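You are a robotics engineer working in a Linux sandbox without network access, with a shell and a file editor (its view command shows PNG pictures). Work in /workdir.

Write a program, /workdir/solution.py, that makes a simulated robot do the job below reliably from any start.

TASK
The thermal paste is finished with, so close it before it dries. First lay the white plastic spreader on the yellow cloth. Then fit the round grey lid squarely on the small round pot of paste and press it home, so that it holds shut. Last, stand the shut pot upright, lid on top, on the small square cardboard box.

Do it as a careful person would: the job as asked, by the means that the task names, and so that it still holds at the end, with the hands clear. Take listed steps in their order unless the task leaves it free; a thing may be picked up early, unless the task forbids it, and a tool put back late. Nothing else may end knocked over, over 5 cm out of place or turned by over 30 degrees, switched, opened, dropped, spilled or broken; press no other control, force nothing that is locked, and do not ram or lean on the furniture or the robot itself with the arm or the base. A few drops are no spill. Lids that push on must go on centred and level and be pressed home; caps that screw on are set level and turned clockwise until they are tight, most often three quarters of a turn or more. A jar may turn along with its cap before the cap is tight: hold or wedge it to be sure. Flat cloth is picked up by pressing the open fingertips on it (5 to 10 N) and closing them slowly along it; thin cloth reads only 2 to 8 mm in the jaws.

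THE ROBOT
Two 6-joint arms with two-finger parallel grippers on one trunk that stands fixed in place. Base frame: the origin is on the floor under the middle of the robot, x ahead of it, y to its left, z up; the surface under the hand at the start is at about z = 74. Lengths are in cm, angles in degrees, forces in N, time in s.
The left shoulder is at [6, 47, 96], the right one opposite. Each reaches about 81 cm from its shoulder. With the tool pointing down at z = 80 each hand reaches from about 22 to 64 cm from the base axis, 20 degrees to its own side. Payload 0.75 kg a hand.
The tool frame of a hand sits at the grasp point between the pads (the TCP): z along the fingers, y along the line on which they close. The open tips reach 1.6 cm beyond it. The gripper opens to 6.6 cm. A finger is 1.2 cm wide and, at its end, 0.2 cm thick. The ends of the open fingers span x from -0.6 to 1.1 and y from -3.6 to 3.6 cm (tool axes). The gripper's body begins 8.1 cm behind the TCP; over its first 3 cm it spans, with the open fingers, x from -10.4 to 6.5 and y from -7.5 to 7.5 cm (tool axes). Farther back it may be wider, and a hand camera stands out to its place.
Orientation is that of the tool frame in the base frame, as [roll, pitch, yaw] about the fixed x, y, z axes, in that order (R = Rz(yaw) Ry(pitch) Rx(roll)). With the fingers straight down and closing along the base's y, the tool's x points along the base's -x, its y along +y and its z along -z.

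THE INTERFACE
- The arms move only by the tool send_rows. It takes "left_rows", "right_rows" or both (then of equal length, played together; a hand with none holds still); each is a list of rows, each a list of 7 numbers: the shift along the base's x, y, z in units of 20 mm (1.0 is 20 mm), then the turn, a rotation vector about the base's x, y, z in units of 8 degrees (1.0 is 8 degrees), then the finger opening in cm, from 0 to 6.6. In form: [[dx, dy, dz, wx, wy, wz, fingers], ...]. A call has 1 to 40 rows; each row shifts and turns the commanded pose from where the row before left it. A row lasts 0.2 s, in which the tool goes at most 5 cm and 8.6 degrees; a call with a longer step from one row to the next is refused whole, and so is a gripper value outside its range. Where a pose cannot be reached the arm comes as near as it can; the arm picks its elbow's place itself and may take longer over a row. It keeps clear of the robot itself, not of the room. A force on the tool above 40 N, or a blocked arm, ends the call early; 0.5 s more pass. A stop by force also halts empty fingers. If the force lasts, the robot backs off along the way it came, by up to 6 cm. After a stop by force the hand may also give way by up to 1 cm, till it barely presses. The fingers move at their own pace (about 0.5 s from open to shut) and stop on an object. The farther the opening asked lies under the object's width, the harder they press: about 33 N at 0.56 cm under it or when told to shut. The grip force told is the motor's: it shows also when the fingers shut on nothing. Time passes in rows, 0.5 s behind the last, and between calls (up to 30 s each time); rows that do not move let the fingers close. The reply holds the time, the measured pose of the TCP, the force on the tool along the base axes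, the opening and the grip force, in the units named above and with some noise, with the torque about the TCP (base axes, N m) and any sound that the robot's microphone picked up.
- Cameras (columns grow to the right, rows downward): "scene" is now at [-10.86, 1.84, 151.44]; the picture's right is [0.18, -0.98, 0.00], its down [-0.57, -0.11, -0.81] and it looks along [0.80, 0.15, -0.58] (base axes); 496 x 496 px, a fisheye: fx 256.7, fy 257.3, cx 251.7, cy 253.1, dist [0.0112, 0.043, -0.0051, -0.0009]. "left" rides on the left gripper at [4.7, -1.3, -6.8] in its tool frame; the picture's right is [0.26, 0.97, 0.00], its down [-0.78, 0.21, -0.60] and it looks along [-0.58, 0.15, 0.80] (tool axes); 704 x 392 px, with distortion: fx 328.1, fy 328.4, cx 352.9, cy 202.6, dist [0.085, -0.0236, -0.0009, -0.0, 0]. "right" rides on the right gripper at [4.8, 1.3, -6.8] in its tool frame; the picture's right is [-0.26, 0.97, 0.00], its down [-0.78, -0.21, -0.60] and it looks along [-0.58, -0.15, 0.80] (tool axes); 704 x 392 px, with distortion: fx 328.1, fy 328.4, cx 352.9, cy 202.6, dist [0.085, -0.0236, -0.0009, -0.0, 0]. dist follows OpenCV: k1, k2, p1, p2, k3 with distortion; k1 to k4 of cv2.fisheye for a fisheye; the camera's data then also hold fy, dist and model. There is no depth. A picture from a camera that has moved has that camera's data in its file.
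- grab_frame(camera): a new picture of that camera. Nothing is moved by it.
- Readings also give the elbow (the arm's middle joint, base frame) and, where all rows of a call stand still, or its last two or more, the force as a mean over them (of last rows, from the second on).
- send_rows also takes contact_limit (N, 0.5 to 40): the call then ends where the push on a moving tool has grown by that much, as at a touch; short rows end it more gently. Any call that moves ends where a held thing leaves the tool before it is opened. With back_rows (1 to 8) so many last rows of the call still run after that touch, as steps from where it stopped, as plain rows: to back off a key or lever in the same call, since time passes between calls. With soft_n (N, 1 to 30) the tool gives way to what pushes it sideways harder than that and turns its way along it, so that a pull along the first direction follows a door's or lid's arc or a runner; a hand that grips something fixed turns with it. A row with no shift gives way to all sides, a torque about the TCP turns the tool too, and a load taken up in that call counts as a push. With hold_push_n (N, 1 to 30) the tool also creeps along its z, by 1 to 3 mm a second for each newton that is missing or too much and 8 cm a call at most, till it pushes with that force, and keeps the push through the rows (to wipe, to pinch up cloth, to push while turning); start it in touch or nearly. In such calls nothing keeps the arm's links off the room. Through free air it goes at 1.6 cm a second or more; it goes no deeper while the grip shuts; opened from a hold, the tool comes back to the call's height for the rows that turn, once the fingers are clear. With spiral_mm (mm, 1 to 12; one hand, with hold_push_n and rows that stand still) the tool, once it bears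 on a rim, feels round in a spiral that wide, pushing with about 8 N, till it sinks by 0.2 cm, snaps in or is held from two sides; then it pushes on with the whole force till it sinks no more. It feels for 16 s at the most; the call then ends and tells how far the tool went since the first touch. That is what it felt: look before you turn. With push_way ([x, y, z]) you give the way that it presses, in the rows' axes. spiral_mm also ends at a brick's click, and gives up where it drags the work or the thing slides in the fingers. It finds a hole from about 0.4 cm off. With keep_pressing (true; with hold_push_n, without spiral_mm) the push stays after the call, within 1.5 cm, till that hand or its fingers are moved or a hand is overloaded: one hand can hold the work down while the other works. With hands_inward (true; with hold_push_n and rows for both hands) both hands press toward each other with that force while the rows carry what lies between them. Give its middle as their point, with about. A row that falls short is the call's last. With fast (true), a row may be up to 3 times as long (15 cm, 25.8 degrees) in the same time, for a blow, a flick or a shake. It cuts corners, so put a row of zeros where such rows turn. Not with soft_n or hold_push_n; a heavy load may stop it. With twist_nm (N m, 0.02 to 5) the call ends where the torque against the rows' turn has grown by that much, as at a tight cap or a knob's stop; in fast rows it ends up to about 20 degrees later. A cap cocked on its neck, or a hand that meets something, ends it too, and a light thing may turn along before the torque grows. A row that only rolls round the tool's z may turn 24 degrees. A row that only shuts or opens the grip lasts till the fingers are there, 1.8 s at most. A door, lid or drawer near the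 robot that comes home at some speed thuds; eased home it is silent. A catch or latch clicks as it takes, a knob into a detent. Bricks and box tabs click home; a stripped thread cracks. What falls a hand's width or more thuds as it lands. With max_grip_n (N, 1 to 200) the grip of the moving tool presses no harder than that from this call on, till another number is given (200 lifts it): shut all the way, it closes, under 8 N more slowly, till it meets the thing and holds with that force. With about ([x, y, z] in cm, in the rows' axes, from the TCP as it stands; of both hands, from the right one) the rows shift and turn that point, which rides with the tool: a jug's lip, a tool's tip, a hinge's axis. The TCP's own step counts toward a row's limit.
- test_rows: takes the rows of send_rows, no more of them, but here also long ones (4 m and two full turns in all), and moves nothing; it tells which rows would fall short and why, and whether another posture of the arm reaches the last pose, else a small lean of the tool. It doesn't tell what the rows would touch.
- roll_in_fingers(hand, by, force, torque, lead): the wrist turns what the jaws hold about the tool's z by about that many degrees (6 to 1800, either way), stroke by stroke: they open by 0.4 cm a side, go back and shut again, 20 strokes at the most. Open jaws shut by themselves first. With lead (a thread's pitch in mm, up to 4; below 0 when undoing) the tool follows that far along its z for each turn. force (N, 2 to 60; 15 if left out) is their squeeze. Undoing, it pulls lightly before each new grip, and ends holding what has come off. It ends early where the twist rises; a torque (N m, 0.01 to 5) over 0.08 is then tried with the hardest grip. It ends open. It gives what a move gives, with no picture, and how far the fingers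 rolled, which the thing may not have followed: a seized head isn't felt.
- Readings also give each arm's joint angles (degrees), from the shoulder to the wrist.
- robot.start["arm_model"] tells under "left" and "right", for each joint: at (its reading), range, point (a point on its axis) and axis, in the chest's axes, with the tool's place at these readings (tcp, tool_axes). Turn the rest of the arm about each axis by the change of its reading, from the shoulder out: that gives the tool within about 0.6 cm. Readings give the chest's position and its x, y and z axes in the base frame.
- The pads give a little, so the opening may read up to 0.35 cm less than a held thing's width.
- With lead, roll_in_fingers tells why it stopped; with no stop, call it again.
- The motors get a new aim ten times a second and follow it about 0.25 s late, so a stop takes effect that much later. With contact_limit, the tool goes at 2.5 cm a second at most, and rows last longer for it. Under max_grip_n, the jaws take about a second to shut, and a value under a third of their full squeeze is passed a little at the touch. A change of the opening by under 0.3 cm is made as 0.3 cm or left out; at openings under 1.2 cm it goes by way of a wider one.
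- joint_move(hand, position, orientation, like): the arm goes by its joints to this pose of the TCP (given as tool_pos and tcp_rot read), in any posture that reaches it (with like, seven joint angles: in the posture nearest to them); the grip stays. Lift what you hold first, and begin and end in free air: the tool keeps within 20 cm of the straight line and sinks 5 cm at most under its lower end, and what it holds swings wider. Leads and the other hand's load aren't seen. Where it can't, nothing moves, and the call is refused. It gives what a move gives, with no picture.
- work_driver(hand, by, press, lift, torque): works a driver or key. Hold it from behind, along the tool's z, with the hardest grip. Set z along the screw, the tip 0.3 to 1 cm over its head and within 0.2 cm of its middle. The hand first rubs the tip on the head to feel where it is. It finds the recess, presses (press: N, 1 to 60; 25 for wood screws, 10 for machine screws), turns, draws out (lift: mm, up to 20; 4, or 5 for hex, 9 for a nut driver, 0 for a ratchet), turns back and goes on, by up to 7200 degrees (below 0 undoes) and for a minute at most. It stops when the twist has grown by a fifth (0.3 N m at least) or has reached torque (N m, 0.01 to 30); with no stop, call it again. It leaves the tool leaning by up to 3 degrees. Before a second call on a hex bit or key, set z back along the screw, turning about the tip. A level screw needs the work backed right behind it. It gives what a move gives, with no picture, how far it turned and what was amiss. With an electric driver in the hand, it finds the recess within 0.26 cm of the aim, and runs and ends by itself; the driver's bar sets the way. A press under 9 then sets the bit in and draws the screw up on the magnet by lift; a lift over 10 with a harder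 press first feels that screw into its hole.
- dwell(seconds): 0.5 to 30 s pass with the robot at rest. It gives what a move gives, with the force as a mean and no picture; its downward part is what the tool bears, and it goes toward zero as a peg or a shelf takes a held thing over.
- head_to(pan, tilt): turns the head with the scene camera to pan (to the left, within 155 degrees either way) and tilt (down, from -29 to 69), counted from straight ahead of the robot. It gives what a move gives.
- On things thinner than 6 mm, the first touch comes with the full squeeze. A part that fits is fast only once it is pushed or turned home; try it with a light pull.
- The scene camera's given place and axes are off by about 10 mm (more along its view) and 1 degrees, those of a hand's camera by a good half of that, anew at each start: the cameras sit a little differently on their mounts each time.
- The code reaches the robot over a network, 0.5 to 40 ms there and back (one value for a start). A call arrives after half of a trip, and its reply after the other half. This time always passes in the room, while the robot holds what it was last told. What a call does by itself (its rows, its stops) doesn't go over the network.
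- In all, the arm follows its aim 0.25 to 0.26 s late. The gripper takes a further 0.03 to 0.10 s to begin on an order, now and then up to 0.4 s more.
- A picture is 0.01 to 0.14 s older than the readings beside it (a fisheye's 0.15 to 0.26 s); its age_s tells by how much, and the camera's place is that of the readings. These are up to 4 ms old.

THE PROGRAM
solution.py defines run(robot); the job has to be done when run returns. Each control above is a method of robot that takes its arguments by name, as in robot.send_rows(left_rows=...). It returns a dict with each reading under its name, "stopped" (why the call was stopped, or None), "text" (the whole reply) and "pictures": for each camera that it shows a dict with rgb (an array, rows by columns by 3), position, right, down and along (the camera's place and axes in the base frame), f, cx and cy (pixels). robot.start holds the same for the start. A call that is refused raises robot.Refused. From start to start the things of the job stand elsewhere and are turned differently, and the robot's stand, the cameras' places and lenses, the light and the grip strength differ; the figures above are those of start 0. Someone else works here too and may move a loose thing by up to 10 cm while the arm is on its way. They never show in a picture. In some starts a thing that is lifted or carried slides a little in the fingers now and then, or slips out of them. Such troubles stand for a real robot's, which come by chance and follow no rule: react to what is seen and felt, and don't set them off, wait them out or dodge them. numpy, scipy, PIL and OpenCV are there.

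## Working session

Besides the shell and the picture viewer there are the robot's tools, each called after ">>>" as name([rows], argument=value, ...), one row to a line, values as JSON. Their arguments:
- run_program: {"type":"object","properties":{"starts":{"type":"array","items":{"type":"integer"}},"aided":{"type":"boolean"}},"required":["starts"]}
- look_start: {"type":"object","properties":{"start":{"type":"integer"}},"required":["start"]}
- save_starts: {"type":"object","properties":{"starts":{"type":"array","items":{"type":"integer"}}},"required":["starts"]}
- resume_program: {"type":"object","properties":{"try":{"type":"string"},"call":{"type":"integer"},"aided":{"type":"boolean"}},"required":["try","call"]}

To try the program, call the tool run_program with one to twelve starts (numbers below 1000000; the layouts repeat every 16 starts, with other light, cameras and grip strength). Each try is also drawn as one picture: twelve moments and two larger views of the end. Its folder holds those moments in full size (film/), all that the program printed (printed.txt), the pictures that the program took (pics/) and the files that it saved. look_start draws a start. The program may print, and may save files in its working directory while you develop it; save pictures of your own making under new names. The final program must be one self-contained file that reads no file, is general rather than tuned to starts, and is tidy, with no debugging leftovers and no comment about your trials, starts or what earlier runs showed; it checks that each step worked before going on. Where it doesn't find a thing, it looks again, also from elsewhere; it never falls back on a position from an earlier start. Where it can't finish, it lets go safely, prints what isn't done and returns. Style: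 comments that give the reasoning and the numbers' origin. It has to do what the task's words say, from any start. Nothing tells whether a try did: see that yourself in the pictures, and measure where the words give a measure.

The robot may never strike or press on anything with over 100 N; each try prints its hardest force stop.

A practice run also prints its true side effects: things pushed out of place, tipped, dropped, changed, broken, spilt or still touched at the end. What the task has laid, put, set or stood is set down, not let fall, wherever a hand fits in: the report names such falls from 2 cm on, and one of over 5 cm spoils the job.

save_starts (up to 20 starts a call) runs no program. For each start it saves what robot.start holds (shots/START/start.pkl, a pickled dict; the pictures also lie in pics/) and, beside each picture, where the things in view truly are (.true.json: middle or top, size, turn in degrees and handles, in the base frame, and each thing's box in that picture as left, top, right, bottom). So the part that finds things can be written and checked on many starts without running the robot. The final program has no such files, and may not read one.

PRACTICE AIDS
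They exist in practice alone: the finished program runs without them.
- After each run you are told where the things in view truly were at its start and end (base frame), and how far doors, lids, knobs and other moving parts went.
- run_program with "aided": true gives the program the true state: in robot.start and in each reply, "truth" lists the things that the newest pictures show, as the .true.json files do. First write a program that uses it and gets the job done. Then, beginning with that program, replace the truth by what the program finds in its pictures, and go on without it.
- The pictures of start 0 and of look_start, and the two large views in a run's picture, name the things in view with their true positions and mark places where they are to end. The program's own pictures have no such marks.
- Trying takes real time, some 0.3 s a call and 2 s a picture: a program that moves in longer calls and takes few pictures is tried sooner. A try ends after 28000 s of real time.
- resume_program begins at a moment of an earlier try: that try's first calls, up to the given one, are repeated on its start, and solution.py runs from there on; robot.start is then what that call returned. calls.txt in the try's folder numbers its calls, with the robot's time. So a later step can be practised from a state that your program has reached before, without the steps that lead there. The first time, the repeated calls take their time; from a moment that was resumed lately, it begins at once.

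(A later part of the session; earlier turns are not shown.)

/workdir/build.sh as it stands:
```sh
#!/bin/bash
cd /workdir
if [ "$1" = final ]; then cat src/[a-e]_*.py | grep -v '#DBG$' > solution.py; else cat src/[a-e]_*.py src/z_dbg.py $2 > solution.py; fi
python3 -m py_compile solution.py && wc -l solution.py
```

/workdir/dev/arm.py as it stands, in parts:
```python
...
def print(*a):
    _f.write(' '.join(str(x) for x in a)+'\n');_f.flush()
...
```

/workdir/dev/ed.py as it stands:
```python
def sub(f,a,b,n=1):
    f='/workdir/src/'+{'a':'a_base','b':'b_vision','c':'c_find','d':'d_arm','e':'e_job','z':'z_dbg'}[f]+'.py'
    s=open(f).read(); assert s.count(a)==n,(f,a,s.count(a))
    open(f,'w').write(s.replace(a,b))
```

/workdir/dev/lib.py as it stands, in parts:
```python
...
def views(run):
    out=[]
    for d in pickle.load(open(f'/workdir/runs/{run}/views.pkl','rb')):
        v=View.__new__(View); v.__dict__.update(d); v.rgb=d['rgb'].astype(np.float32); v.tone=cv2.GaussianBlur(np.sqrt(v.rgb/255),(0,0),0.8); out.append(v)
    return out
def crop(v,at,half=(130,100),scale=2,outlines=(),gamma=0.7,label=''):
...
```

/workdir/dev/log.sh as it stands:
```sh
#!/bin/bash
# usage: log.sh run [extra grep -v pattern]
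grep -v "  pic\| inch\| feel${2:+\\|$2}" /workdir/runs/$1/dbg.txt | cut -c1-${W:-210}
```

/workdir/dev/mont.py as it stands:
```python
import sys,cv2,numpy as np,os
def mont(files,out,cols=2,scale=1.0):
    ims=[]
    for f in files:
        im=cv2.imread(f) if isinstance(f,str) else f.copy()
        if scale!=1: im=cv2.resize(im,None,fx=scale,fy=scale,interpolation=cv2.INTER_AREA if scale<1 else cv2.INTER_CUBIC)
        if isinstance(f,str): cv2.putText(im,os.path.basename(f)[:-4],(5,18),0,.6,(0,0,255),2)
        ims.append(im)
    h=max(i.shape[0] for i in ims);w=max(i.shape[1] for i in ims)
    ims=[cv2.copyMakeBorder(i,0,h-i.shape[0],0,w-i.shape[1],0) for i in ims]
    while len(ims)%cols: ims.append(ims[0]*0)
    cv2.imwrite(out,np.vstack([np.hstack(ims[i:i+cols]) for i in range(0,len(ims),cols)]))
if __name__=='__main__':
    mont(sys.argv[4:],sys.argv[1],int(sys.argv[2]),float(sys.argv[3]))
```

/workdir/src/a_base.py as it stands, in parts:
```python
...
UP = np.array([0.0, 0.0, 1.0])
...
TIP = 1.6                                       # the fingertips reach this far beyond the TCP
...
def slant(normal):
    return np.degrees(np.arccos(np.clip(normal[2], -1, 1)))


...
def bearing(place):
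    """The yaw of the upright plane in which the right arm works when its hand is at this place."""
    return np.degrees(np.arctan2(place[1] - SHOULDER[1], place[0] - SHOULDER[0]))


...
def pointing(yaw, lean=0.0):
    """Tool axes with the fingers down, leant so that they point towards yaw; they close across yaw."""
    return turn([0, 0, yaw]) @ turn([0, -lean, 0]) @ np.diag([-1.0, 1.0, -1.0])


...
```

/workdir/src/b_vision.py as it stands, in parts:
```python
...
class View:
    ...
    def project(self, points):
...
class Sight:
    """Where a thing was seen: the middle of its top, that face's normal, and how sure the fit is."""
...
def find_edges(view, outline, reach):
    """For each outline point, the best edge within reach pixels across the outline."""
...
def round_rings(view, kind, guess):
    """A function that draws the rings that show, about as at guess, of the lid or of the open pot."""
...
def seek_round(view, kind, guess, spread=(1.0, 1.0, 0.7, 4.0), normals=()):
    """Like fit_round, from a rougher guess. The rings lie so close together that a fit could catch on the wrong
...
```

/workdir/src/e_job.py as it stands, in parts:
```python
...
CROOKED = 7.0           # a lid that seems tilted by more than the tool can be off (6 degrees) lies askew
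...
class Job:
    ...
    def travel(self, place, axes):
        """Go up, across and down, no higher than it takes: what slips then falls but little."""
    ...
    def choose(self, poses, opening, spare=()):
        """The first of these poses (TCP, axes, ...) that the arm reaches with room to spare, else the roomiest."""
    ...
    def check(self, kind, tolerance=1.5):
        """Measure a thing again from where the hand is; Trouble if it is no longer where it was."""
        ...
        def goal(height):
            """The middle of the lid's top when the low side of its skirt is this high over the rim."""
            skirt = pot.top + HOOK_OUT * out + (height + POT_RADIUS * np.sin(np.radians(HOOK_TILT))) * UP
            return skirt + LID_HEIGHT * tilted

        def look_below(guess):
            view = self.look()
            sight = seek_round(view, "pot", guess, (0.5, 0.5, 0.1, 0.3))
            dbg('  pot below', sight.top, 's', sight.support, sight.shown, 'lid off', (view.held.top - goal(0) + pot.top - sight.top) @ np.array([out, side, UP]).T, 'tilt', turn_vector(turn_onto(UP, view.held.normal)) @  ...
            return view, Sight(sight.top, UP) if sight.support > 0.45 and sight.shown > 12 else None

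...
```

```bash
cd /workdir && grep -n "pic\|box" runs/017_start18/dbg.txt | tail -22 | cut -c1-150; cat dev/lib.py | head -30
```

```text
59:   91   pic 15
69:  103   pic 16
71:  107   pic 17
74:  108   pic 18
79:  110   pic 19
85:  113   pic 20
89:  114   pic 21
94:  119   pic 22
97:  121   pic 23
111:  138   pic 24
114:  140   pic 25
116:  141   pic 26
119:  150   pic 27
125:  156   pic 28
127:  156   check failed box Tbox[63.8, -28.4, 78.5]0
128:  159   pic 29
130:  159   no ('box',) at [ 64.36 -27.21  83.61] Tbox[63.8, -28.4, 78.5]0
131:  161   pic 30
133:  161   saw box [ 62.63 -27.93  82.25] yaw 62 slant 0.0 s 0.74 tilt [-2.39  1.14  0.04] Tbox[63.8, -28.4, 78.5]0
137:  170 on box Tpot[62.2, -28.1, 84.0]1 Tlid[62.2, -28.1, 84.9]1
138:  175   pic 31
140:  175 final [0.   0.21 3.06] 0.56 0.92 Tpot[62.2, -28.1, 83.9]0 Tlid[62.2, -28.1, 84.8]0 Tbox[63.8, -28.4, 78.5]0
import pickle,sys,numpy as np,cv2,glob
sys.path.insert(0,'/workdir/dev')
from mont import mont
src=''.join(open(f).read() for f in sorted(glob.glob('/workdir/src/[a-e]_*.py')))
exec(src)
np.set_printoptions(precision=2,suppress=True,linewidth=200)
def dbg(*a): pass
def views(run):
    out=[]
    for d in pickle.load(open(f'/workdir/runs/{run}/views.pkl','rb')):
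        v=View.__new__(View); v.__dict__.update(d); v.rgb=d['rgb'].astype(np.float32); v.tone=cv2.GaussianBlur(np.sqrt(v.rgb/255),(0,0),0.8); out.append(v)
    return out
def crop(v,at,half=(130,100),scale=2,outlines=(),gamma=0.7,label=''):
    im=cv2.resize((255*(v.rgb[...,::-1]/255)**gamma).astype(np.uint8),None,fx=scale,fy=scale,interpolation=cv2.INTER_CUBIC)
    for o,c in outlines:
        for p in v.project(o[:,:3]): cv2.circle(im,tuple(((p+.5)*scale-.5).round().astype(int)),1,c,-1)
    im=cv2.copyMakeBorder(im,600,600,600,600,0)
    x,y=(np.array(at)*scale+600).astype(int)
    im=im[y-half[1]*scale:y+half[1]*scale,x-half[0]*scale:x+half[0]*scale].copy()
    cv2.putText(im,str(label),(5,18),0,.6,(0,0,255),2)
    return im
```

>>> run_program(starts=[19,18], aided=true)

```text
start 19: the program ran to its end; ended at 275 s after 294 calls; force stops 0; side effects: none; picture: runs/018_start19/film.png
truly, at the start (base frame, cm): paste spreader middle [34.7, -21.6, 74.2], turned 116.0 degrees; yellow lint-free cloth middle [40.5, -1.3, 74.1], its own corners [[32.3, -9.6, 74.1], [47.7, -9.5, 74.1], [48.2, 6.0, 74.1], [32.8, 5.9, 74.1]], 100% lying open; pot of thermal paste middle [44.9, -25.5, 74.9], turned 103.0 degrees; boxed cooler middle [57.6, -31.4, 78.5], turned 64.0 degrees; lid of the paste pot middle [46.0, -34.0, 74.3], turned 0.0 degrees; network card middle [57.2, -54.9, 75.1], turned 0.0 degrees; yellow-tagged hard disk middle [58.8, 2.5, 75.3], turned 90.0 degrees; usb stick middle [66.0, -18.0, 74.4], turned 0.0 degrees; white-tagged hard disk middle [58.8, 14.5, 75.3], turned 90.0 degrees
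truly, at the end (base frame, cm): paste spreader middle [42.2, -0.5, 74.4], turned 54.0 degrees; yellow lint-free cloth middle [40.5, -1.3, 74.1], its own corners [[32.3, -9.6, 74.1], [47.7, -9.4, 74.1], [48.2, 6.0, 74.1], [32.8, 5.9, 74.1]], 100% lying open; pot of thermal paste middle [57.8, -32.3, 83.9], turned 87.0 degrees; boxed cooler middle [57.6, -31.4, 78.5], turned 64.0 degrees; lid of the paste pot middle [57.8, -32.3, 84.8], turned 16.0 degrees; network card middle [57.2, -54.9, 75.1], turned 0.0 degrees; dusting brush middle [71.0, -56.7, 74.6], turned 90.0 degrees; test monitor middle [93.8, -24.5, 93.2], turned 0.0 degrees; monitor power button middle [92.2, -43.0, 85.4], slid to -0.0 (shut 0.0, open 0.2); yellow-tagged hard disk middle [58.8, 2.5, 75.3], turned 90.0 degrees; green antistatic mat top [66.0, -58.0, 74.2], turned 0.0 degrees; eight gigabyte memory module middle [55.0, -70.0, 74.4], turned 0.0 degrees; screw dish middle [56.0, 48.0, 74.9], turned 0.0 degrees; video lead middle [89.8, -51.9, 75.2]
truly, parts that move: bottle of cleaning alcohol trigger turns from 0 (shut) to 20 (open) degrees: -0 at the start, -0 to -0 on the way, -0 at the end; dock erase button slides from 0 (shut) to 2 (open) mm: -0 at the start, -0 to -0 on the way, -0 at the end; dock test button slides from 0 (shut) to 2 (open) mm: -0 at the start, -0 to -0 on the way, -0 at the end; monitor power button slides from 0 (shut) to 2 (open) mm: -0 at the start, -0 to -0 on the way, -0 at the end
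Trying again, since the pot is not where it was.
Trying again, since the lid did not come down at the pot's rim.
Trying again, since the lid did not come down at the pot's rim.
Trying again, since the lid lies crooked on the pot.
Trying again, since the lid came off the pot.
Trying again, since the lid lies crooked on the pot.
Trying again, since the lid came off the pot.
Done.

start 18: the program ran to its end; ended at 172 s after 158 calls; force stops 0; side effects: none; picture: runs/018_start18/film.png
truly, at the start (base frame, cm): paste spreader middle [31.2, -16.4, 74.2], turned -125.0 degrees; yellow lint-free cloth middle [35.5, -1.3, 74.1], its own corners [[27.3, -9.6, 74.1], [42.7, -9.5, 74.1], [43.2, 6.0, 74.1], [27.8, 5.9, 74.1]], 100% lying open; pot of thermal paste middle [38.6, -21.4, 74.9], turned 105.0 degrees; boxed cooler middle [63.8, -28.4, 78.5], turned 153.0 degrees; lid of the paste pot middle [41.0, -34.0, 74.3], turned 0.0 degrees; yellow-tagged hard disk middle [53.8, 2.5, 75.3], turned 90.0 degrees; white-tagged hard disk middle [53.8, 14.5, 75.3], turned 90.0 degrees; usb stick middle [61.0, -18.0, 74.4], turned 0.0 degrees; network card middle [52.2, -54.9, 75.1], turned 0.0 degrees; bottle of cleaning alcohol middle [69.0, 23.0, 85.2], turned 0.0 degrees
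truly, at the end (base frame, cm): paste spreader middle [33.7, -0.5, 74.4], turned -117.0 degrees; yellow lint-free cloth middle [34.7, -1.4, 74.1], its own corners [[26.7, -9.8, 74.1], [42.1, -9.3, 74.1], [42.2, 6.2, 74.1], [26.8, 5.7, 74.1]], 100% lying open; pot of thermal paste middle [63.9, -28.6, 83.9], turned 86.0 degrees; boxed cooler middle [63.8, -28.4, 78.5], turned 153.0 degrees; lid of the paste pot middle [63.9, -28.6, 84.8], turned -7.0 degrees; usb stick middle [61.0, -18.0, 74.4], turned 0.0 degrees; test monitor middle [88.8, -24.5, 93.2], turned 0.0 degrees; dusting brush middle [66.0, -56.7, 74.6], turned 90.0 degrees; network card middle [52.2, -54.9, 75.1], turned 0.0 degrees; yellow-tagged hard disk middle [53.8, 2.5, 75.3], turned 90.0 degrees; case screw middle [49.0, 46.9, 74.8], turned 0.0 degrees; video lead middle [84.8, -51.9, 75.2]; case screw middle [49.0, 49.2, 74.8], turned 51.0 degrees; blue video plug middle [83.5, -54.0, 74.9], turned 95.0 degrees; case screw middle [51.0, 47.1, 74.8], turned 17.0 degrees; screw dish middle [51.0, 48.0, 74.9], turned 0.0 degrees
truly, parts that move: power supply rocker switch turns from -11 (shut) to 11 (open) degrees: -11 at the start, -11 to -11 on the way, -11 at the end; bottle of cleaning alcohol trigger turns from 0 (shut) to 20 (open) degrees: -0 at the start, -0 to -0 on the way, -0 at the end; dock erase button slides from 0 (shut) to 2 (open) mm: -0 at the start, -0 to -0 on the way, -0 at the end; monitor power button slides from 0 (shut) to 2 (open) mm: -0 at the start, -0 to -0 on the way, -0 at the end
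Trying again, since the spreader is not where it was.
Done.
```

```bash
cd /workdir && W=230 dev/log.sh 018_start19 "press \|choose" | sed -n '8,90p'
```

```text
   35   saw spreader [ 34.63 -21.1   74.67] yaw 115 slant 0.0 s 0.98 tilt [0. 0. 0.] Tspreader[34.7, -21.6, 74.2]0
   36   saw spreader [ 34.51 -20.98  74.45] yaw 115 slant 0.0 s 0.80 tilt [0. 0. 0.] Tspreader[34.7, -21.6, 74.2]0
   47  gripped spreader 0.67 [ 34.76 -21.59  75.9 ] Tspreader[34.6, -21.6, 74.3]0
   48 == lay_spreader
   53 below 1.00 28
   62   saw spreader [42.27  0.64 74.78] yaw 52 slant 0.0 s 0.92 tilt [0. 0. 0.] Tspreader[42.2, -0.5, 74.4]0
   62 around 1.00 Tcloth[40.5, -1.3, 74.1]
   62 == tend_pot
   65   saw pot [ 44.96 -24.92  76.08] yaw 0 slant 0.0 s 0.96 tilt [-0.98  2.28  0.  ] Tpot[44.9, -25.5, 74.9]0
   67 MOVED pot of thermal paste [44.9, -25.5, 74.9] [48.8, -20.7, 74.9] 0 tcp [ 44.18 -25.37  80.77]
   67   saw pot [ 49.05 -20.42  76.26] yaw 0 slant 0.0 s 0.98 tilt [-1.45  1.72 -0.01] Tpot[48.8, -20.7, 74.9]0
   67   check failed pot Tpot[48.8, -20.7, 74.9]0
   67 TROUBLE the pot is not where it was
   68 MOVED pot of thermal paste [48.8, -20.7, 74.9] [49.7, -19.7, 74.9] 0 tcp [ 44.16 -25.39  80.73]
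   72 == tend_pot
   73   saw pot [ 49.82 -19.21  76.13] yaw 0 slant 0.0 s 0.95 tilt [-1.69  1.96 -0.01] Tpot[49.7, -19.7, 74.9]0
   74   saw pot [ 49.81 -19.13  76.23] yaw 0 slant 0.0 s 0.96 tilt [-1.64  2.06 -0.01] Tpot[49.7, -19.7, 74.9]0
   77   saw lid [ 46.19 -33.82  74.89] yaw 0 slant 0.0 s 0.96 tilt [-1.63  2.06 -0.01] Tlid[46.0, -34.0, 74.3]0
   78   saw lid [ 46.24 -33.77  75.14] yaw 0 slant 0.0 s 0.98 tilt [-1.17  1.96 -0.01] Tlid[46.0, -34.0, 74.3]0
   80   saw lid [ 46.23 -33.78  75.12] yaw 0 slant 0.0 s 0.96 tilt [-0.95  1.92 -0.  ] Tlid[46.0, -34.0, 74.3]0
   89  gripped lid 4.19 [ 46.18 -33.74  76.14] Tlid[46.1, -33.9, 74.4]0
   91 == seat_lid
   91   held lid [0.15 0.02 0.98] [-15.2   -0.81] s 0.89 79 w 4.19 Tlid[46.1, -34.2, 76.2]0
   95   held lid [0.14 0.01 1.  ] [-15.14  -0.71] s 0.90 81 w 4.19 Tlid[50.1, -19.5, 78.6]10
   95   pot below [ 49.8  -19.02  76.23] s 0.88 92 lid off [-0.08 -0.12  1.94] tilt [ 0.13 10.32  0.  ] Tpot[49.7, -19.7, 74.9]0 Tlid[50.1, -19.5, 78.6]10
   96   held lid [0.14 0.01 0.99] [-15.07  -0.66] s 0.85 81 w 4.19 Tlid[50.1, -19.3, 77.7]10
   96   pot below [ 49.82 -19.02  76.21] s 0.85 85 lid off [0.   0.06 1.04] tilt [0.17 9.68 0.  ] Tpot[49.7, -19.7, 74.9]0 Tlid[50.1, -19.3, 77.7]10
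   98   held lid [0.15 0.01 0.99] [-15.16  -0.8 ] s 0.93 81 w 4.19 Tlid[50.2, -19.3, 76.9]10
   98   pot below [ 49.84 -19.04  76.2 ] s 0.82 80 lid off [0.07 0.03 0.32] tilt [0.28 9.66 0.  ] Tpot[49.7, -19.7, 74.9]0 Tlid[50.2, -19.3, 76.9]10
  101   held lid [0.14 0.01 1.01] [-14.96  -0.72] s 0.86 81 w 4.19 Tlid[50.0, -19.5, 76.1]10
  101   pot below [ 49.26 -19.04  76.13] s 0.15 81 lid off [ 0.31 -0.29 -0.47] tilt [ 0.18 10.16  0.  ] Tpot[49.7, -19.7, 74.9]0 Tlid[50.0, -19.5, 76.1]10
  101 TROUBLE the lid did not come down at the pot's rim
  104 == seat_lid
  104   held lid [0.15 0.01 1.01] [-14.35  -0.59] s 0.90 81 w 4.19 Tlid[50.0, -19.5, 78.0]10
  105   held lid [0.14 0.01 1.01] [-14.28  -0.61] s 0.91 81 w 4.19 Tlid[50.2, -19.4, 78.9]10
  105   pot below [ 49.81 -19.02  76.23] s 0.88 95 lid off [ 0.01 -0.07  2.19] tilt [0.1  9.81 0.  ] Tpot[49.7, -19.7, 74.9]0 Tlid[50.2, -19.4, 78.9]10
  106   held lid [0.15 0.01 1.  ] [-14.36  -0.64] s 0.88 81 w 4.19 Tlid[50.0, -19.3, 77.7]10
  106   pot below [ 49.85 -19.04  76.21] s 0.84 83 lid off [-0.06  0.07  1.07] tilt [0.17 9.77 0.  ] Tpot[49.7, -19.7, 74.9]0 Tlid[50.0, -19.3, 77.7]10
  110   held lid [0.16 0.02 0.98] [-14.65  -0.76] s 0.93 81 w 4.19 Tlid[50.2, -19.4, 77.0]10
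  110   pot below [ 49.84 -19.    76.22] s 0.81 80 lid off [ 0.06 -0.03  0.41] tilt [0.22 9.72 0.  ] Tpot[49.7, -19.7, 74.9]0 Tlid[50.2, -19.4, 77.0]10
  112   held lid [0.14 0.01 1.01] [-14.21  -0.63] s 0.88 81 w 4.19 Tlid[49.9, -19.4, 76.3]10
  112   pot below [ 49.26 -19.04  76.19] s 0.19 78 lid off [ 0.27 -0.18 -0.42] tilt [-0.28 10.14  0.  ] Tpot[49.7, -19.7, 74.9]0 Tlid[49.9, -19.4, 76.3]10
  112 TROUBLE the lid did not come down at the pot's rim
  114 == seat_lid
  114   held lid [0.15 0.01 1.  ] [-14.38  -0.76] s 0.86 81 w 4.19 Tlid[49.9, -19.6, 78.2]11
  116   held lid [0.14 0.01 1.  ] [-14.42  -0.57] s 0.90 81 w 4.19 Tlid[50.1, -19.3, 79.0]10
  116   pot below [ 49.81 -19.    76.27] s 0.94 96 lid off [ 0.03 -0.01  2.3 ] tilt [-0.17  9.78  0.  ] Tpot[49.7, -19.7, 74.9]0 Tlid[50.1, -19.3, 79.0]10
  117   held lid [0.14 0.01 1.01] [-14.2   -0.51] s 0.86 81 w 4.19 Tlid[50.3, -19.3, 77.8]10
  117   pot below [ 49.81 -18.99  76.23] s 0.87 89 lid off [ 0.18 -0.04  1.08] tilt [0.27 9.39 0.  ] Tpot[49.7, -19.7, 74.9]0 Tlid[50.3, -19.3, 77.8]10
  121   held lid [0.15 0.01 1.  ] [-14.37  -0.62] s 0.94 81 w 4.19 Tlid[50.1, -19.3, 77.0]10
  121   pot below [ 49.82 -19.05  76.2 ] s 0.83 77 lid off [0.03 0.08 0.4 ] tilt [ 0.03 10.04  0.  ] Tpot[49.7, -19.7, 74.9]0 Tlid[50.1, -19.3, 77.0]10
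  123   held lid [0.15 0.02 1.  ] [-14.41  -0.54] s 0.95 81 w 4.19 Tlid[50.3, -19.5, 76.3]10
  123   pot below [ 49.84 -19.03  76.18] s 0.84 70 lid off [ 0.05 -0.12 -0.29] tilt [-0.6  10.04  0.  ] Tpot[49.7, -19.7, 74.9]0 Tlid[50.3, -19.5, 76.3]10
  124   held lid [0.14 0.01 1.01] [-14.31  -0.48] s 0.95 81 w 4.19 Tlid[49.5, -20.0, 76.3]13
  124   pot below [ 48.86 -19.57  76.14] s 0.04 77 lid off [ 0.23 -0.26 -0.36] tilt [-0.82 12.49  0.  ] Tpot[49.5, -20.1, 74.9]0 Tlid[49.5, -20.0, 76.3]13
  128 released Tpot[49.5, -20.1, 74.9]0 Tlid[49.5, -20.0, 76.0]0
  128 == tend_pot
  129   saw shut [ 49.57 -19.35  76.55] yaw 0 slant 0.4 s 0.93 tilt [-0.95  1.92 -0.  ] Tshut[49.5, -20.0, 76.0]0
  132   saw shut [ 49.32 -19.38  76.44] yaw 0 slant 7.5 s 0.79 tilt [-0.95  1.92 -0.  ] Tshut[49.5, -20.0, 76.0]0
  132 TROUBLE the lid lies crooked on the pot
  138 == tend_pot
  141   saw shut [ 49.59 -19.36  76.52] yaw 0 slant 0.6 s 0.94 tilt [-0.95  1.92 -0.  ] Tshut[49.5, -20.0, 76.0]0
  144   saw shut [ 49.59 -19.46  76.64] yaw 0 slant 1.0 s 0.97 tilt [-0.95  1.92 -0.  ] Tshut[49.5, -20.0, 76.0]0
  145   saw shut [ 49.63 -19.49  76.61] yaw 0 slant 0.9 s 0.98 tilt [-0.95  1.92 -0.  ] Tshut[49.5, -20.0, 76.0]0
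  150  gripped shut 4.16 [ 49.06 -19.65  77.21] Tshut[49.5, -20.1, 76.0]0
  153   held lid [-0.47  0.    0.67] [-9.81 -1.16] s 0.92 78 w 4.16 Tlid[49.2, -20.4, 78.9]1
  153   foot 0.59 27
  153   left behind? Sight(top=array([ 49.51, -19.68,  76.35]), normal=array([ 0.  , -0.02,  1.  ]), yaw=0.0, support=np.float64(0.9318181818181818), shown=np.int64(88)) True Tpot[49.4, -20.2, 74.9]0 Tlid[49.2, -20.4, 78.9]1
  153   saw pot [ 49.51 -19.75  76.35] yaw 0 slant 0.0 s 0.93 tilt [-1.92  1.84 -0.02] Tpot[49.4, -20.2, 74.9]0
  153 TROUBLE the lid came off the pot
  156 == seat_lid
  156   held lid [-0.47 -0.    0.67] [-9.83 -1.12] s 0.91 78 w 4.16 Tlid[49.1, -20.4, 80.9]1
  158   held lid [-0.56  0.02  0.69] [-9.95 -0.75] s 0.84 76 w 4.13 Tlid[49.7, -20.0, 79.1]10
  158   pot below [ 49.54 -19.62  76.13] s 0.94 94 lid off [-0.09 -0.    2.46] tilt [ 0.54 10.14  0.  ] Tpot[49.4, -20.2, 74.9]0 Tlid[49.7, -20.0, 79.1]10
  159   held lid [-0.56  0.01  0.7 ] [-9.85 -0.6 ] s 0.88 76 w 4.13 Tlid[49.8, -19.9, 77.7]10
  159   pot below [ 49.54 -19.62  76.13] s 0.86 84 lid off [ 0.03 -0.01  1.04] tilt [0.39 9.96 0.  ] Tpot[49.4, -20.2, 74.9]0 Tlid[49.8, -19.9, 77.7]10
  164   held lid [-0.55  0.02  0.68] [-10.01  -0.65] s 0.89 76 w 4.13 Tlid[49.8, -19.9, 77.0]10
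  164   pot below [ 49.57 -19.62  76.08] s 0.81 73 lid off [-0.03  0.01  0.41] tilt [ 0.41 10.44  0.  ] Tpot[49.4, -20.2, 74.9]0 Tlid[49.8, -19.9, 77.0]10
  168   held lid [-0.56  0.02  0.69] [-9.8  -0.49] s 0.87 76 w 4.13 Tlid[49.8, -19.9, 76.2]10
  168   pot below [ 49.56 -19.6   76.04] s 0.78 63 lid off [ 0.    0.03 -0.34] tilt [ 0.17 10.02  0.  ] Tpot[49.4, -20.2, 74.9]0 Tlid[49.8, -19.9, 76.2]10
  169   held lid [-0.57  0.01  0.72] [-9.52 -0.56] s 0.91 76 w 4.13 Tlid[49.2, -20.3, 76.2]12
  169   pot below [ 48.63 -19.98  76.03] s 0.11 74 lid off [ 0.27 -0.12 -0.38] tilt [ 0.31 11.79  0.  ] Tpot[49.2, -20.3, 74.9]0 Tlid[49.2, -20.3, 76.2]12
  173 released Tpot[49.1, -20.3, 74.9]0 Tlid[49.1, -20.4, 76.0]0
```

```bash
cd /workdir && grep -n "  pic" runs/018_start19/dbg.txt | awk '{printf "%s:%s ", $2, $4}'; echo; cat dev/p1.py; cat dev/show.py; W=200 dev/log.sh 018_start19 "press \|choose\|held lid\|pot below" | sed -n '52,100p'
```

```text
6:0 12:1 27:2 31:3 35:4 36:5 53:6 62:7 65:8 67:9 73:10 74:11 77:12 78:13 80:14 91:15 95:16 96:17 98:18 101:19 104:20 105:21 106:22 110:23 112:24 114:25 116:26 117:27 121:28 123:29 124:30 129:31 132:32 141:33 144:34 145:35 153:36 156:37 158:38 159:39 164:40 168:41 169:42 174:43 177:44 186:45 188:46 190:47 198:48 201:49 202:50 203:51 207:52 210:53 211:54 216:55 219:56 240:57 243:58 244:59 252:60 260:61 275:62 
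from lib import *
import re
run=sys.argv[1]; vs=views(run); ims=[]; n=None
for l in open(f'/workdir/runs/{run}/dbg.txt'):
    m=re.search(r'pic (\d+)',l)
    if m: n=int(m.group(1))
    m=re.search(r'pot below \[(.*?)\] s (\S+)',l)
    if m:
        v=vs[n]; s=Sight(np.array(m.group(1).split(),float),UP); o=round_rings(v,'pot',s)(s.top,UP)
        w,_,f,sh=find_edges(v,o,1.5)
        ims.append(crop(v,v.project(s.top),half=(110,90),outlines=[(o[sh&f],(0,255,0)),(o[sh&~f],(0,0,255))],label=f'{n} {m.group(2)}'))
mont(ims[:int(sys.argv[2])],'/workdir/pics/m.png',3)
from lib import *
vs=views(sys.argv[1]); ims=[]
for n in map(int,sys.argv[2:]):
    v=vs[n]; ims.append(crop(v,v.project(v.tcp+v.tool@[0,0,1.5]),label=n))
mont(ims,'/workdir/pics/m.png',3)
  177   saw shut [ 48.82 -19.96  76.39] yaw 0 slant 41.0 s 0.80 tilt [-1.92  1.84 -0.02] Tshut[49.1, -20.4, 76.0]0
  177 TROUBLE the lid lies crooked on the pot
  183 == tend_pot
  186   saw shut [ 49.19 -19.9   76.6 ] yaw 0 slant 0.6 s 0.93 tilt [-1.92  1.84 -0.02] Tshut[49.1, -20.4, 76.0]0
  188   saw shut [ 49.19 -20.11  77.05] yaw 0 slant 0.4 s 0.97 tilt [-1.92  1.84 -0.02] Tshut[49.1, -20.4, 76.0]0
  190   saw shut [ 49.28 -20.14  77.02] yaw 0 slant 0.3 s 0.96 tilt [-1.92  1.84 -0.02] Tshut[49.1, -20.4, 76.0]0
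  195  gripped shut 4.13 [ 48.7  -20.08  77.98] Tshut[48.9, -19.9, 76.0]2
  198   foot 0.10 29
  198   left behind? Sight(top=array([ 48.85, -19.79,  76.75]), normal=array([ 0.01, -0.  ,  1.  ]), yaw=0.0, support=np.float64(0.9140625), shown=np.int64(128)) False Tpot[48.7, -20.0, 74.9]0 Tlid[48
  198   saw pot [ 48.88 -19.8   76.75] yaw 0 slant 0.0 s 0.91 tilt [-1.98  1.47 -0.03] Tpot[48.7, -20.0, 74.9]0
  198 TROUBLE the lid came off the pot
  201 == seat_lid
  214 released Tpot[48.6, -20.2, 74.9]0 Tlid[48.6, -20.2, 76.0]0
  214 == tend_pot
  216   saw shut [ 48.77 -19.78  76.57] yaw 0 slant 0.3 s 0.97 tilt [-1.98  1.47 -0.03] Tshut[48.6, -20.2, 76.0]0
  219   saw shut [ 48.47 -19.66  76.49] yaw 0 slant 6.3 s 0.79 tilt [-1.98  1.47 -0.03] Tshut[48.6, -20.2, 76.0]0
  235 HEARD heard: snap
  238 pressed ['heard: snap'] Tpot[48.3, -20.4, 74.9]0 Tlid[48.3, -20.4, 75.8]0
  238 == tend_pot
  240   saw shut [ 48.51 -19.92  76.48] yaw 0 slant 0.3 s 0.96 tilt [-1.98  1.47 -0.03] Tshut[48.3, -20.4, 75.8]0
  243   saw shut [ 48.46 -20.08  76.92] yaw 0 slant 0.3 s 0.94 tilt [-1.98  1.47 -0.03] Tshut[48.3, -20.4, 75.8]0
  244   saw shut [ 48.5  -20.09  76.91] yaw 0 slant 0.5 s 0.97 tilt [-1.98  1.47 -0.03] Tshut[48.3, -20.4, 75.8]0
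  250  gripped shut 3.94 [ 48.38 -19.85  76.54] Tshut[48.1, -20.0, 75.9]1
  252   foot 1.00 13
  252   left behind? None True Tpot[48.2, -19.8, 78.0]30 Tlid[47.8, -20.1, 78.8]30
  252 == stand_pot
  260   held shut [ 0.48  0.02 -0.12] [0.46 0.02] s 0.93 72 w 3.97 Tlid[54.7, -33.1, 88.6]2
  260   saw box [ 57.98 -31.22  83.05] yaw 63 slant 0.0 s 0.89 tilt [-1.98  1.47 -0.03] Tbox[57.6, -31.4, 78.5]0
  270 on box Tpot[57.8, -32.3, 83.9]0 Tlid[57.8, -32.3, 84.9]0
  275   saw stood [ 58.28 -32.24  85.29] yaw 0 slant 1.6 s 0.95 tilt [-1.98  1.47 -0.03] Tstood[57.8, -32.3, 84.8]0
  275 final [-0.77 -0.73  2.24] 1.56 0.95 Tpot[57.8, -32.3, 83.9]0 Tlid[57.8, -32.3, 84.8]0 Tbox[57.6, -31.4, 78.5]0
```

```bash
cd /workdir/dev && python3 show.py 018_start19 18 19 24 29 32 44 56 60 61
```

```text
(no output)
```

View /workdir/pics/m.png

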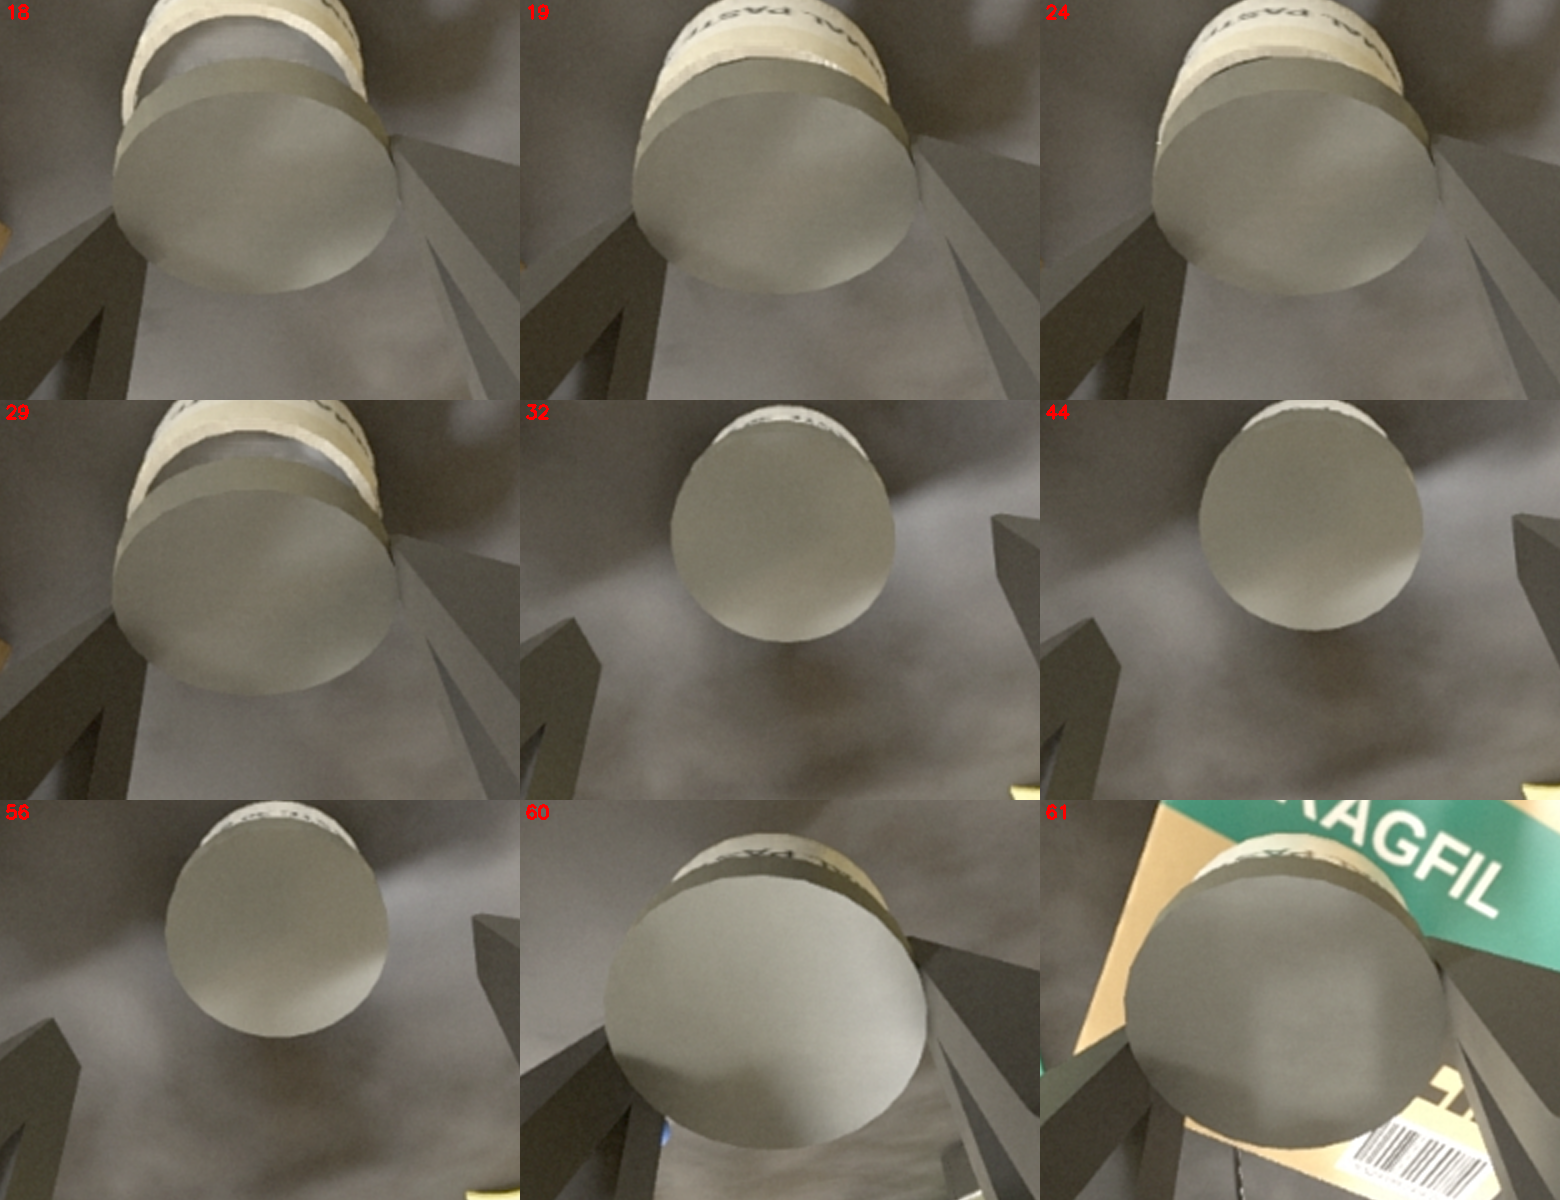

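```bash
cd /workdir/dev && cat > t1.py <<'E'
from lib import *
vs=views('018_start19'); ims=[]
for n,g in ((32,[49.57,-19.35,76.55]),(44,[49.19,-19.9,76.6]),(56,[48.77,-19.78,76.57])):
    v=vs[n]; g=Sight(np.array(g),UP)
    for sp in (4,1,0.3,0.1):
        s=seek_round(v,'lid',g,(1,1,0.7,sp)); print(n,sp,s.top,round(slant(s.normal),1),round(s.support,2),s.shown)
        if sp in (4,0.1):
            o=round_rings(v,'lid',s)(s.top,s.normal); w,_,f,sh=find_edges(v,o,1.5)
            ims.append(crop(v,v.project(s.top),half=(80,70),scale=3,outlines=[(o[sh&f],(0,255,0)),(o[sh&~f],(0,0,255))],label=f'{n} {sp}'))
mont(ims,'/workdir/pics/m.png',2)
E
python3 t1.py
```

```text
32 4 [ 49.38 -19.28  76.46] 0.8 0.85 94
32 1 [ 49.38 -19.29  76.47] 0.7 0.85 94
32 0.3 [ 49.38 -19.28  76.47] 0.5 0.85 94
32 0.1 [ 49.38 -19.28  76.47] 0.1 0.82 94
44 4 [ 48.97 -19.71  76.5 ] 0.3 0.84 94
44 1 [ 48.97 -19.71  76.51] 0.4 0.83 94
44 0.3 [ 48.97 -19.71  76.5 ] 0.2 0.88 94
44 0.1 [ 48.97 -19.71  76.5 ] 0.0 0.87 94
56 4 [ 48.46 -19.66  76.5 ] 6.4 0.82 87
56 1 [ 48.46 -19.67  76.52] 5.8 0.8 89
56 0.3 [ 48.44 -19.66  76.65] 1.0 0.6 93
56 0.1 [ 48.45 -19.67  76.67] 0.1 0.6 93
```

View /workdir/pics/m.png

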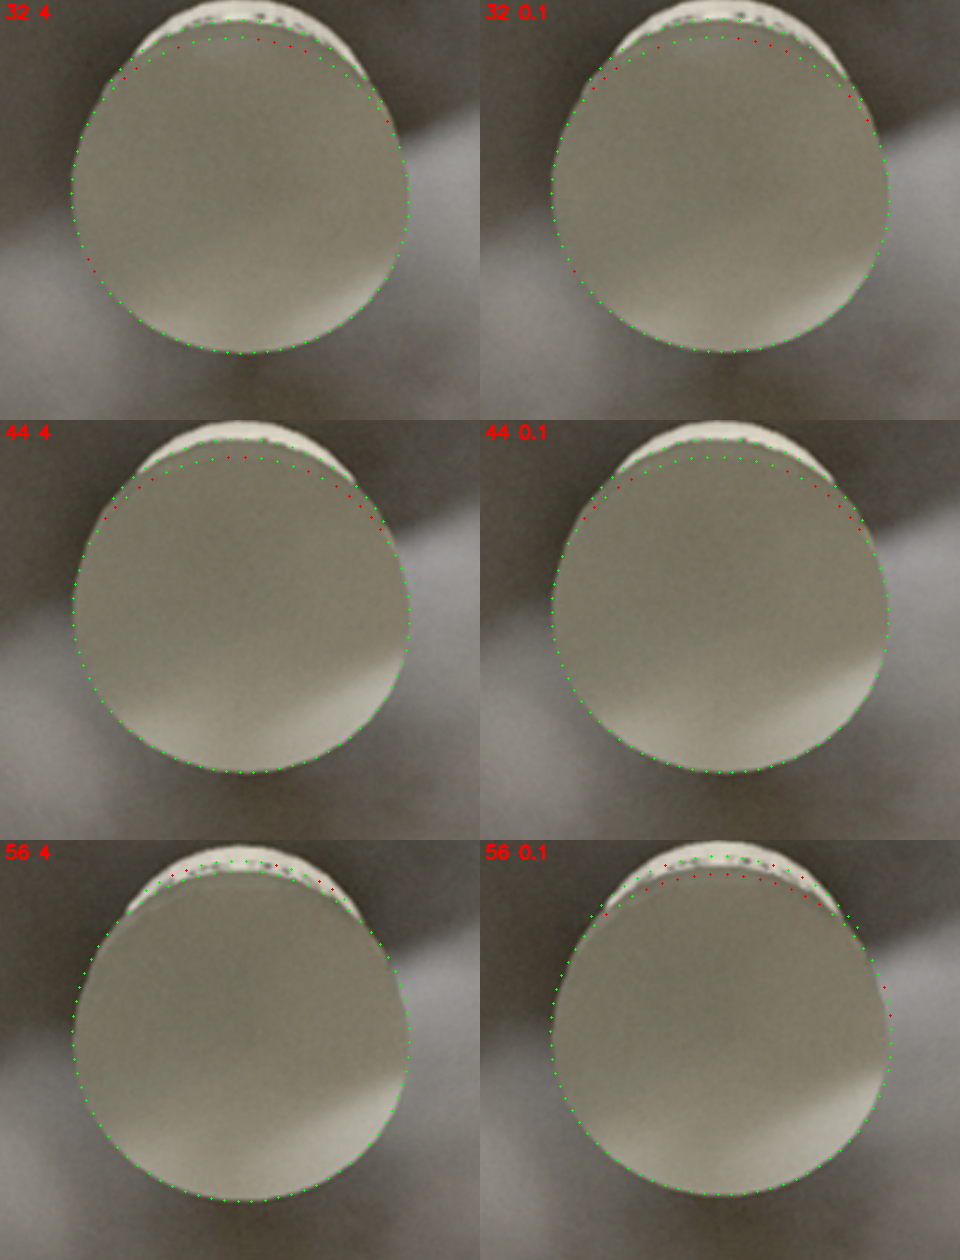

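```bash
cd /workdir/dev && cat > /tmp/e2.py <<'E'
import sys; sys.path.insert(0,'/workdir/dev')
from ed import sub
sub('c','''        lid = seek_round(view, "lid", lid, (1.0, 1.0, 0.7, 8.0), [UP, *normals])
''','''        other = seek_round(view, "lid", lid, (1.0, 1.0, 0.7, 8.0), [UP, *normals])
        # Where shade hides the edge between top and wall, many tilts fit about as well; level is then the likeliest.
        lid = max(lid, other, key=lambda fit: fit.support - 0.05 * (slant(fit.normal) > 4))
''')
sub('e','''not self.pressed and slant(sight.normal) < CROOKED:''','''not self.pressed and slant(sight.normal) < 2 * CROOKED:''')
sub('e','''        lid = self.known["shut"]
        ways = [pointing(bearing(lid.top) + yaw, lean) for lean in (0, 8) for yaw in (0, 45, -45, 90, -90)]
        place, axes = self.choose([(lid.top - TIP * axes[:, 2], axes) for axes in ways], 2.0, ["shut"])
        self.travel(place + 2.5 * UP, axes)
        lid = self.check("shut")
        if slant(lid.normal) > CROOKED:
''','''        afar = self.known["shut"]
        ways = [pointing(bearing(afar.top) + yaw, lean) for lean in (0, 8) for yaw in (0, 45, -45, 90, -90)]
        place, axes = self.choose([(afar.top - TIP * axes[:, 2], axes) for axes in ways], 2.0, ["shut"])
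        self.travel(place + 2.5 * UP, axes)
        lid = self.check("shut")
        # Shade can feign a tilt in one picture, but hardly in two.
        if min(slant(afar.normal), slant(lid.normal)) > CROOKED:
''')
sub('e','''            view, pot = look_below(pot)
            if not pot or np.linalg.norm(view.held.top - goal(height)) > 0.45:
''','''            # From here on the lid may hide too much of the pot, which then counts as standing where it stood.
            view, seen = look_below(pot)
            pot = seen or pot
            if np.linalg.norm(view.held.top - goal(height)) > 0.45:
''')
E
python3 /tmp/e2.py && cd .. && ./build.sh && cat dev/r2.py && cd dev && timeout 500 python3 r2.py | tail -8
```

```text
1401 solution.py
from lib import *
import time
ims=[]
for run,ns,hs in (('011_start9',(8,10,11,12,19,20),range(13,19)),('012_start0',(8,10,11,12,19,20,21),range(13,19)),('012_start3',(8,9),())):
    vs=views(run)
    for n in ns:
        v=vs[n]; t=time.time()
        out=f'{run} {n}'
        for k in ('pot','lid','shut'):
            s=recognise(v,k,v.tcp)
            if s: out+=f' | {k} {s.top} n {np.degrees(s.normal[:2])} s {s.support:.2f}'
        print(out,'%.1fs'%(time.time()-t))
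    for n in hs:
        v=vs[n]; v.free=np.ones_like(v.free); t=time.time()
        for hand in (-1,1): v.hide(v.tcp+np.vstack([finger_corners(4.17,hand,b) for b in (0,3,5,6.5)])@v.tool.T)
        g=Sight(v.tcp+v.tool@[0.2,0,1.2],v.tool@turn([0,-15,0])@[0,0,-1])
        s=held_lid(v,g)
        print(run,n,'held',v.tool.T@(s.top-v.tcp),np.degrees(v.tool.T@s.normal)[:2],round(s.support,2),s.shown,'%.1fs'%(time.time()-t))
        o=round_rings(v,'lid',s)(s.top,s.normal)
        if n in (13,16,18): ims.append(crop(v,v.project(s.top),outlines=[(o,(0,0,255))],label=n))
mont(ims,'/workdir/pics/m.png',3,0.7)
012_start0 13 held [-0.06  0.01  1.05] [-14.67  -0.05] 0.95 80 0.7s
012_start0 14 held [-0.06  0.01  1.04] [-14.82   0.52] 0.89 80 0.7s
012_start0 15 held [-0.07  0.01  1.06] [-14.71   0.14] 0.94 80 0.7s
012_start0 16 held [-0.06  0.01  1.05] [-14.79   0.  ] 0.94 79 0.7s
012_start0 17 held [-0.07  0.    1.07] [-14.78   0.06] 0.85 80 0.7s
012_start0 18 held [-0.07 -0.    1.09] [-14.9    0.35] 0.95 80 0.7s
012_start3 8 | pot [ 45.39 -24.74  76.12] n [-1.6  -1.03] s 0.98 | lid [ 46.33 -33.2   74.61] n [-2.28 -1.04] s 0.90 3.3s
012_start3 9 | pot [ 45.22 -24.89  76.16] n [-1.07 -0.26] s 0.98 | lid [ 46.14 -33.39  74.75] n [-0.89 -0.19] s 1.00 4.5s
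```

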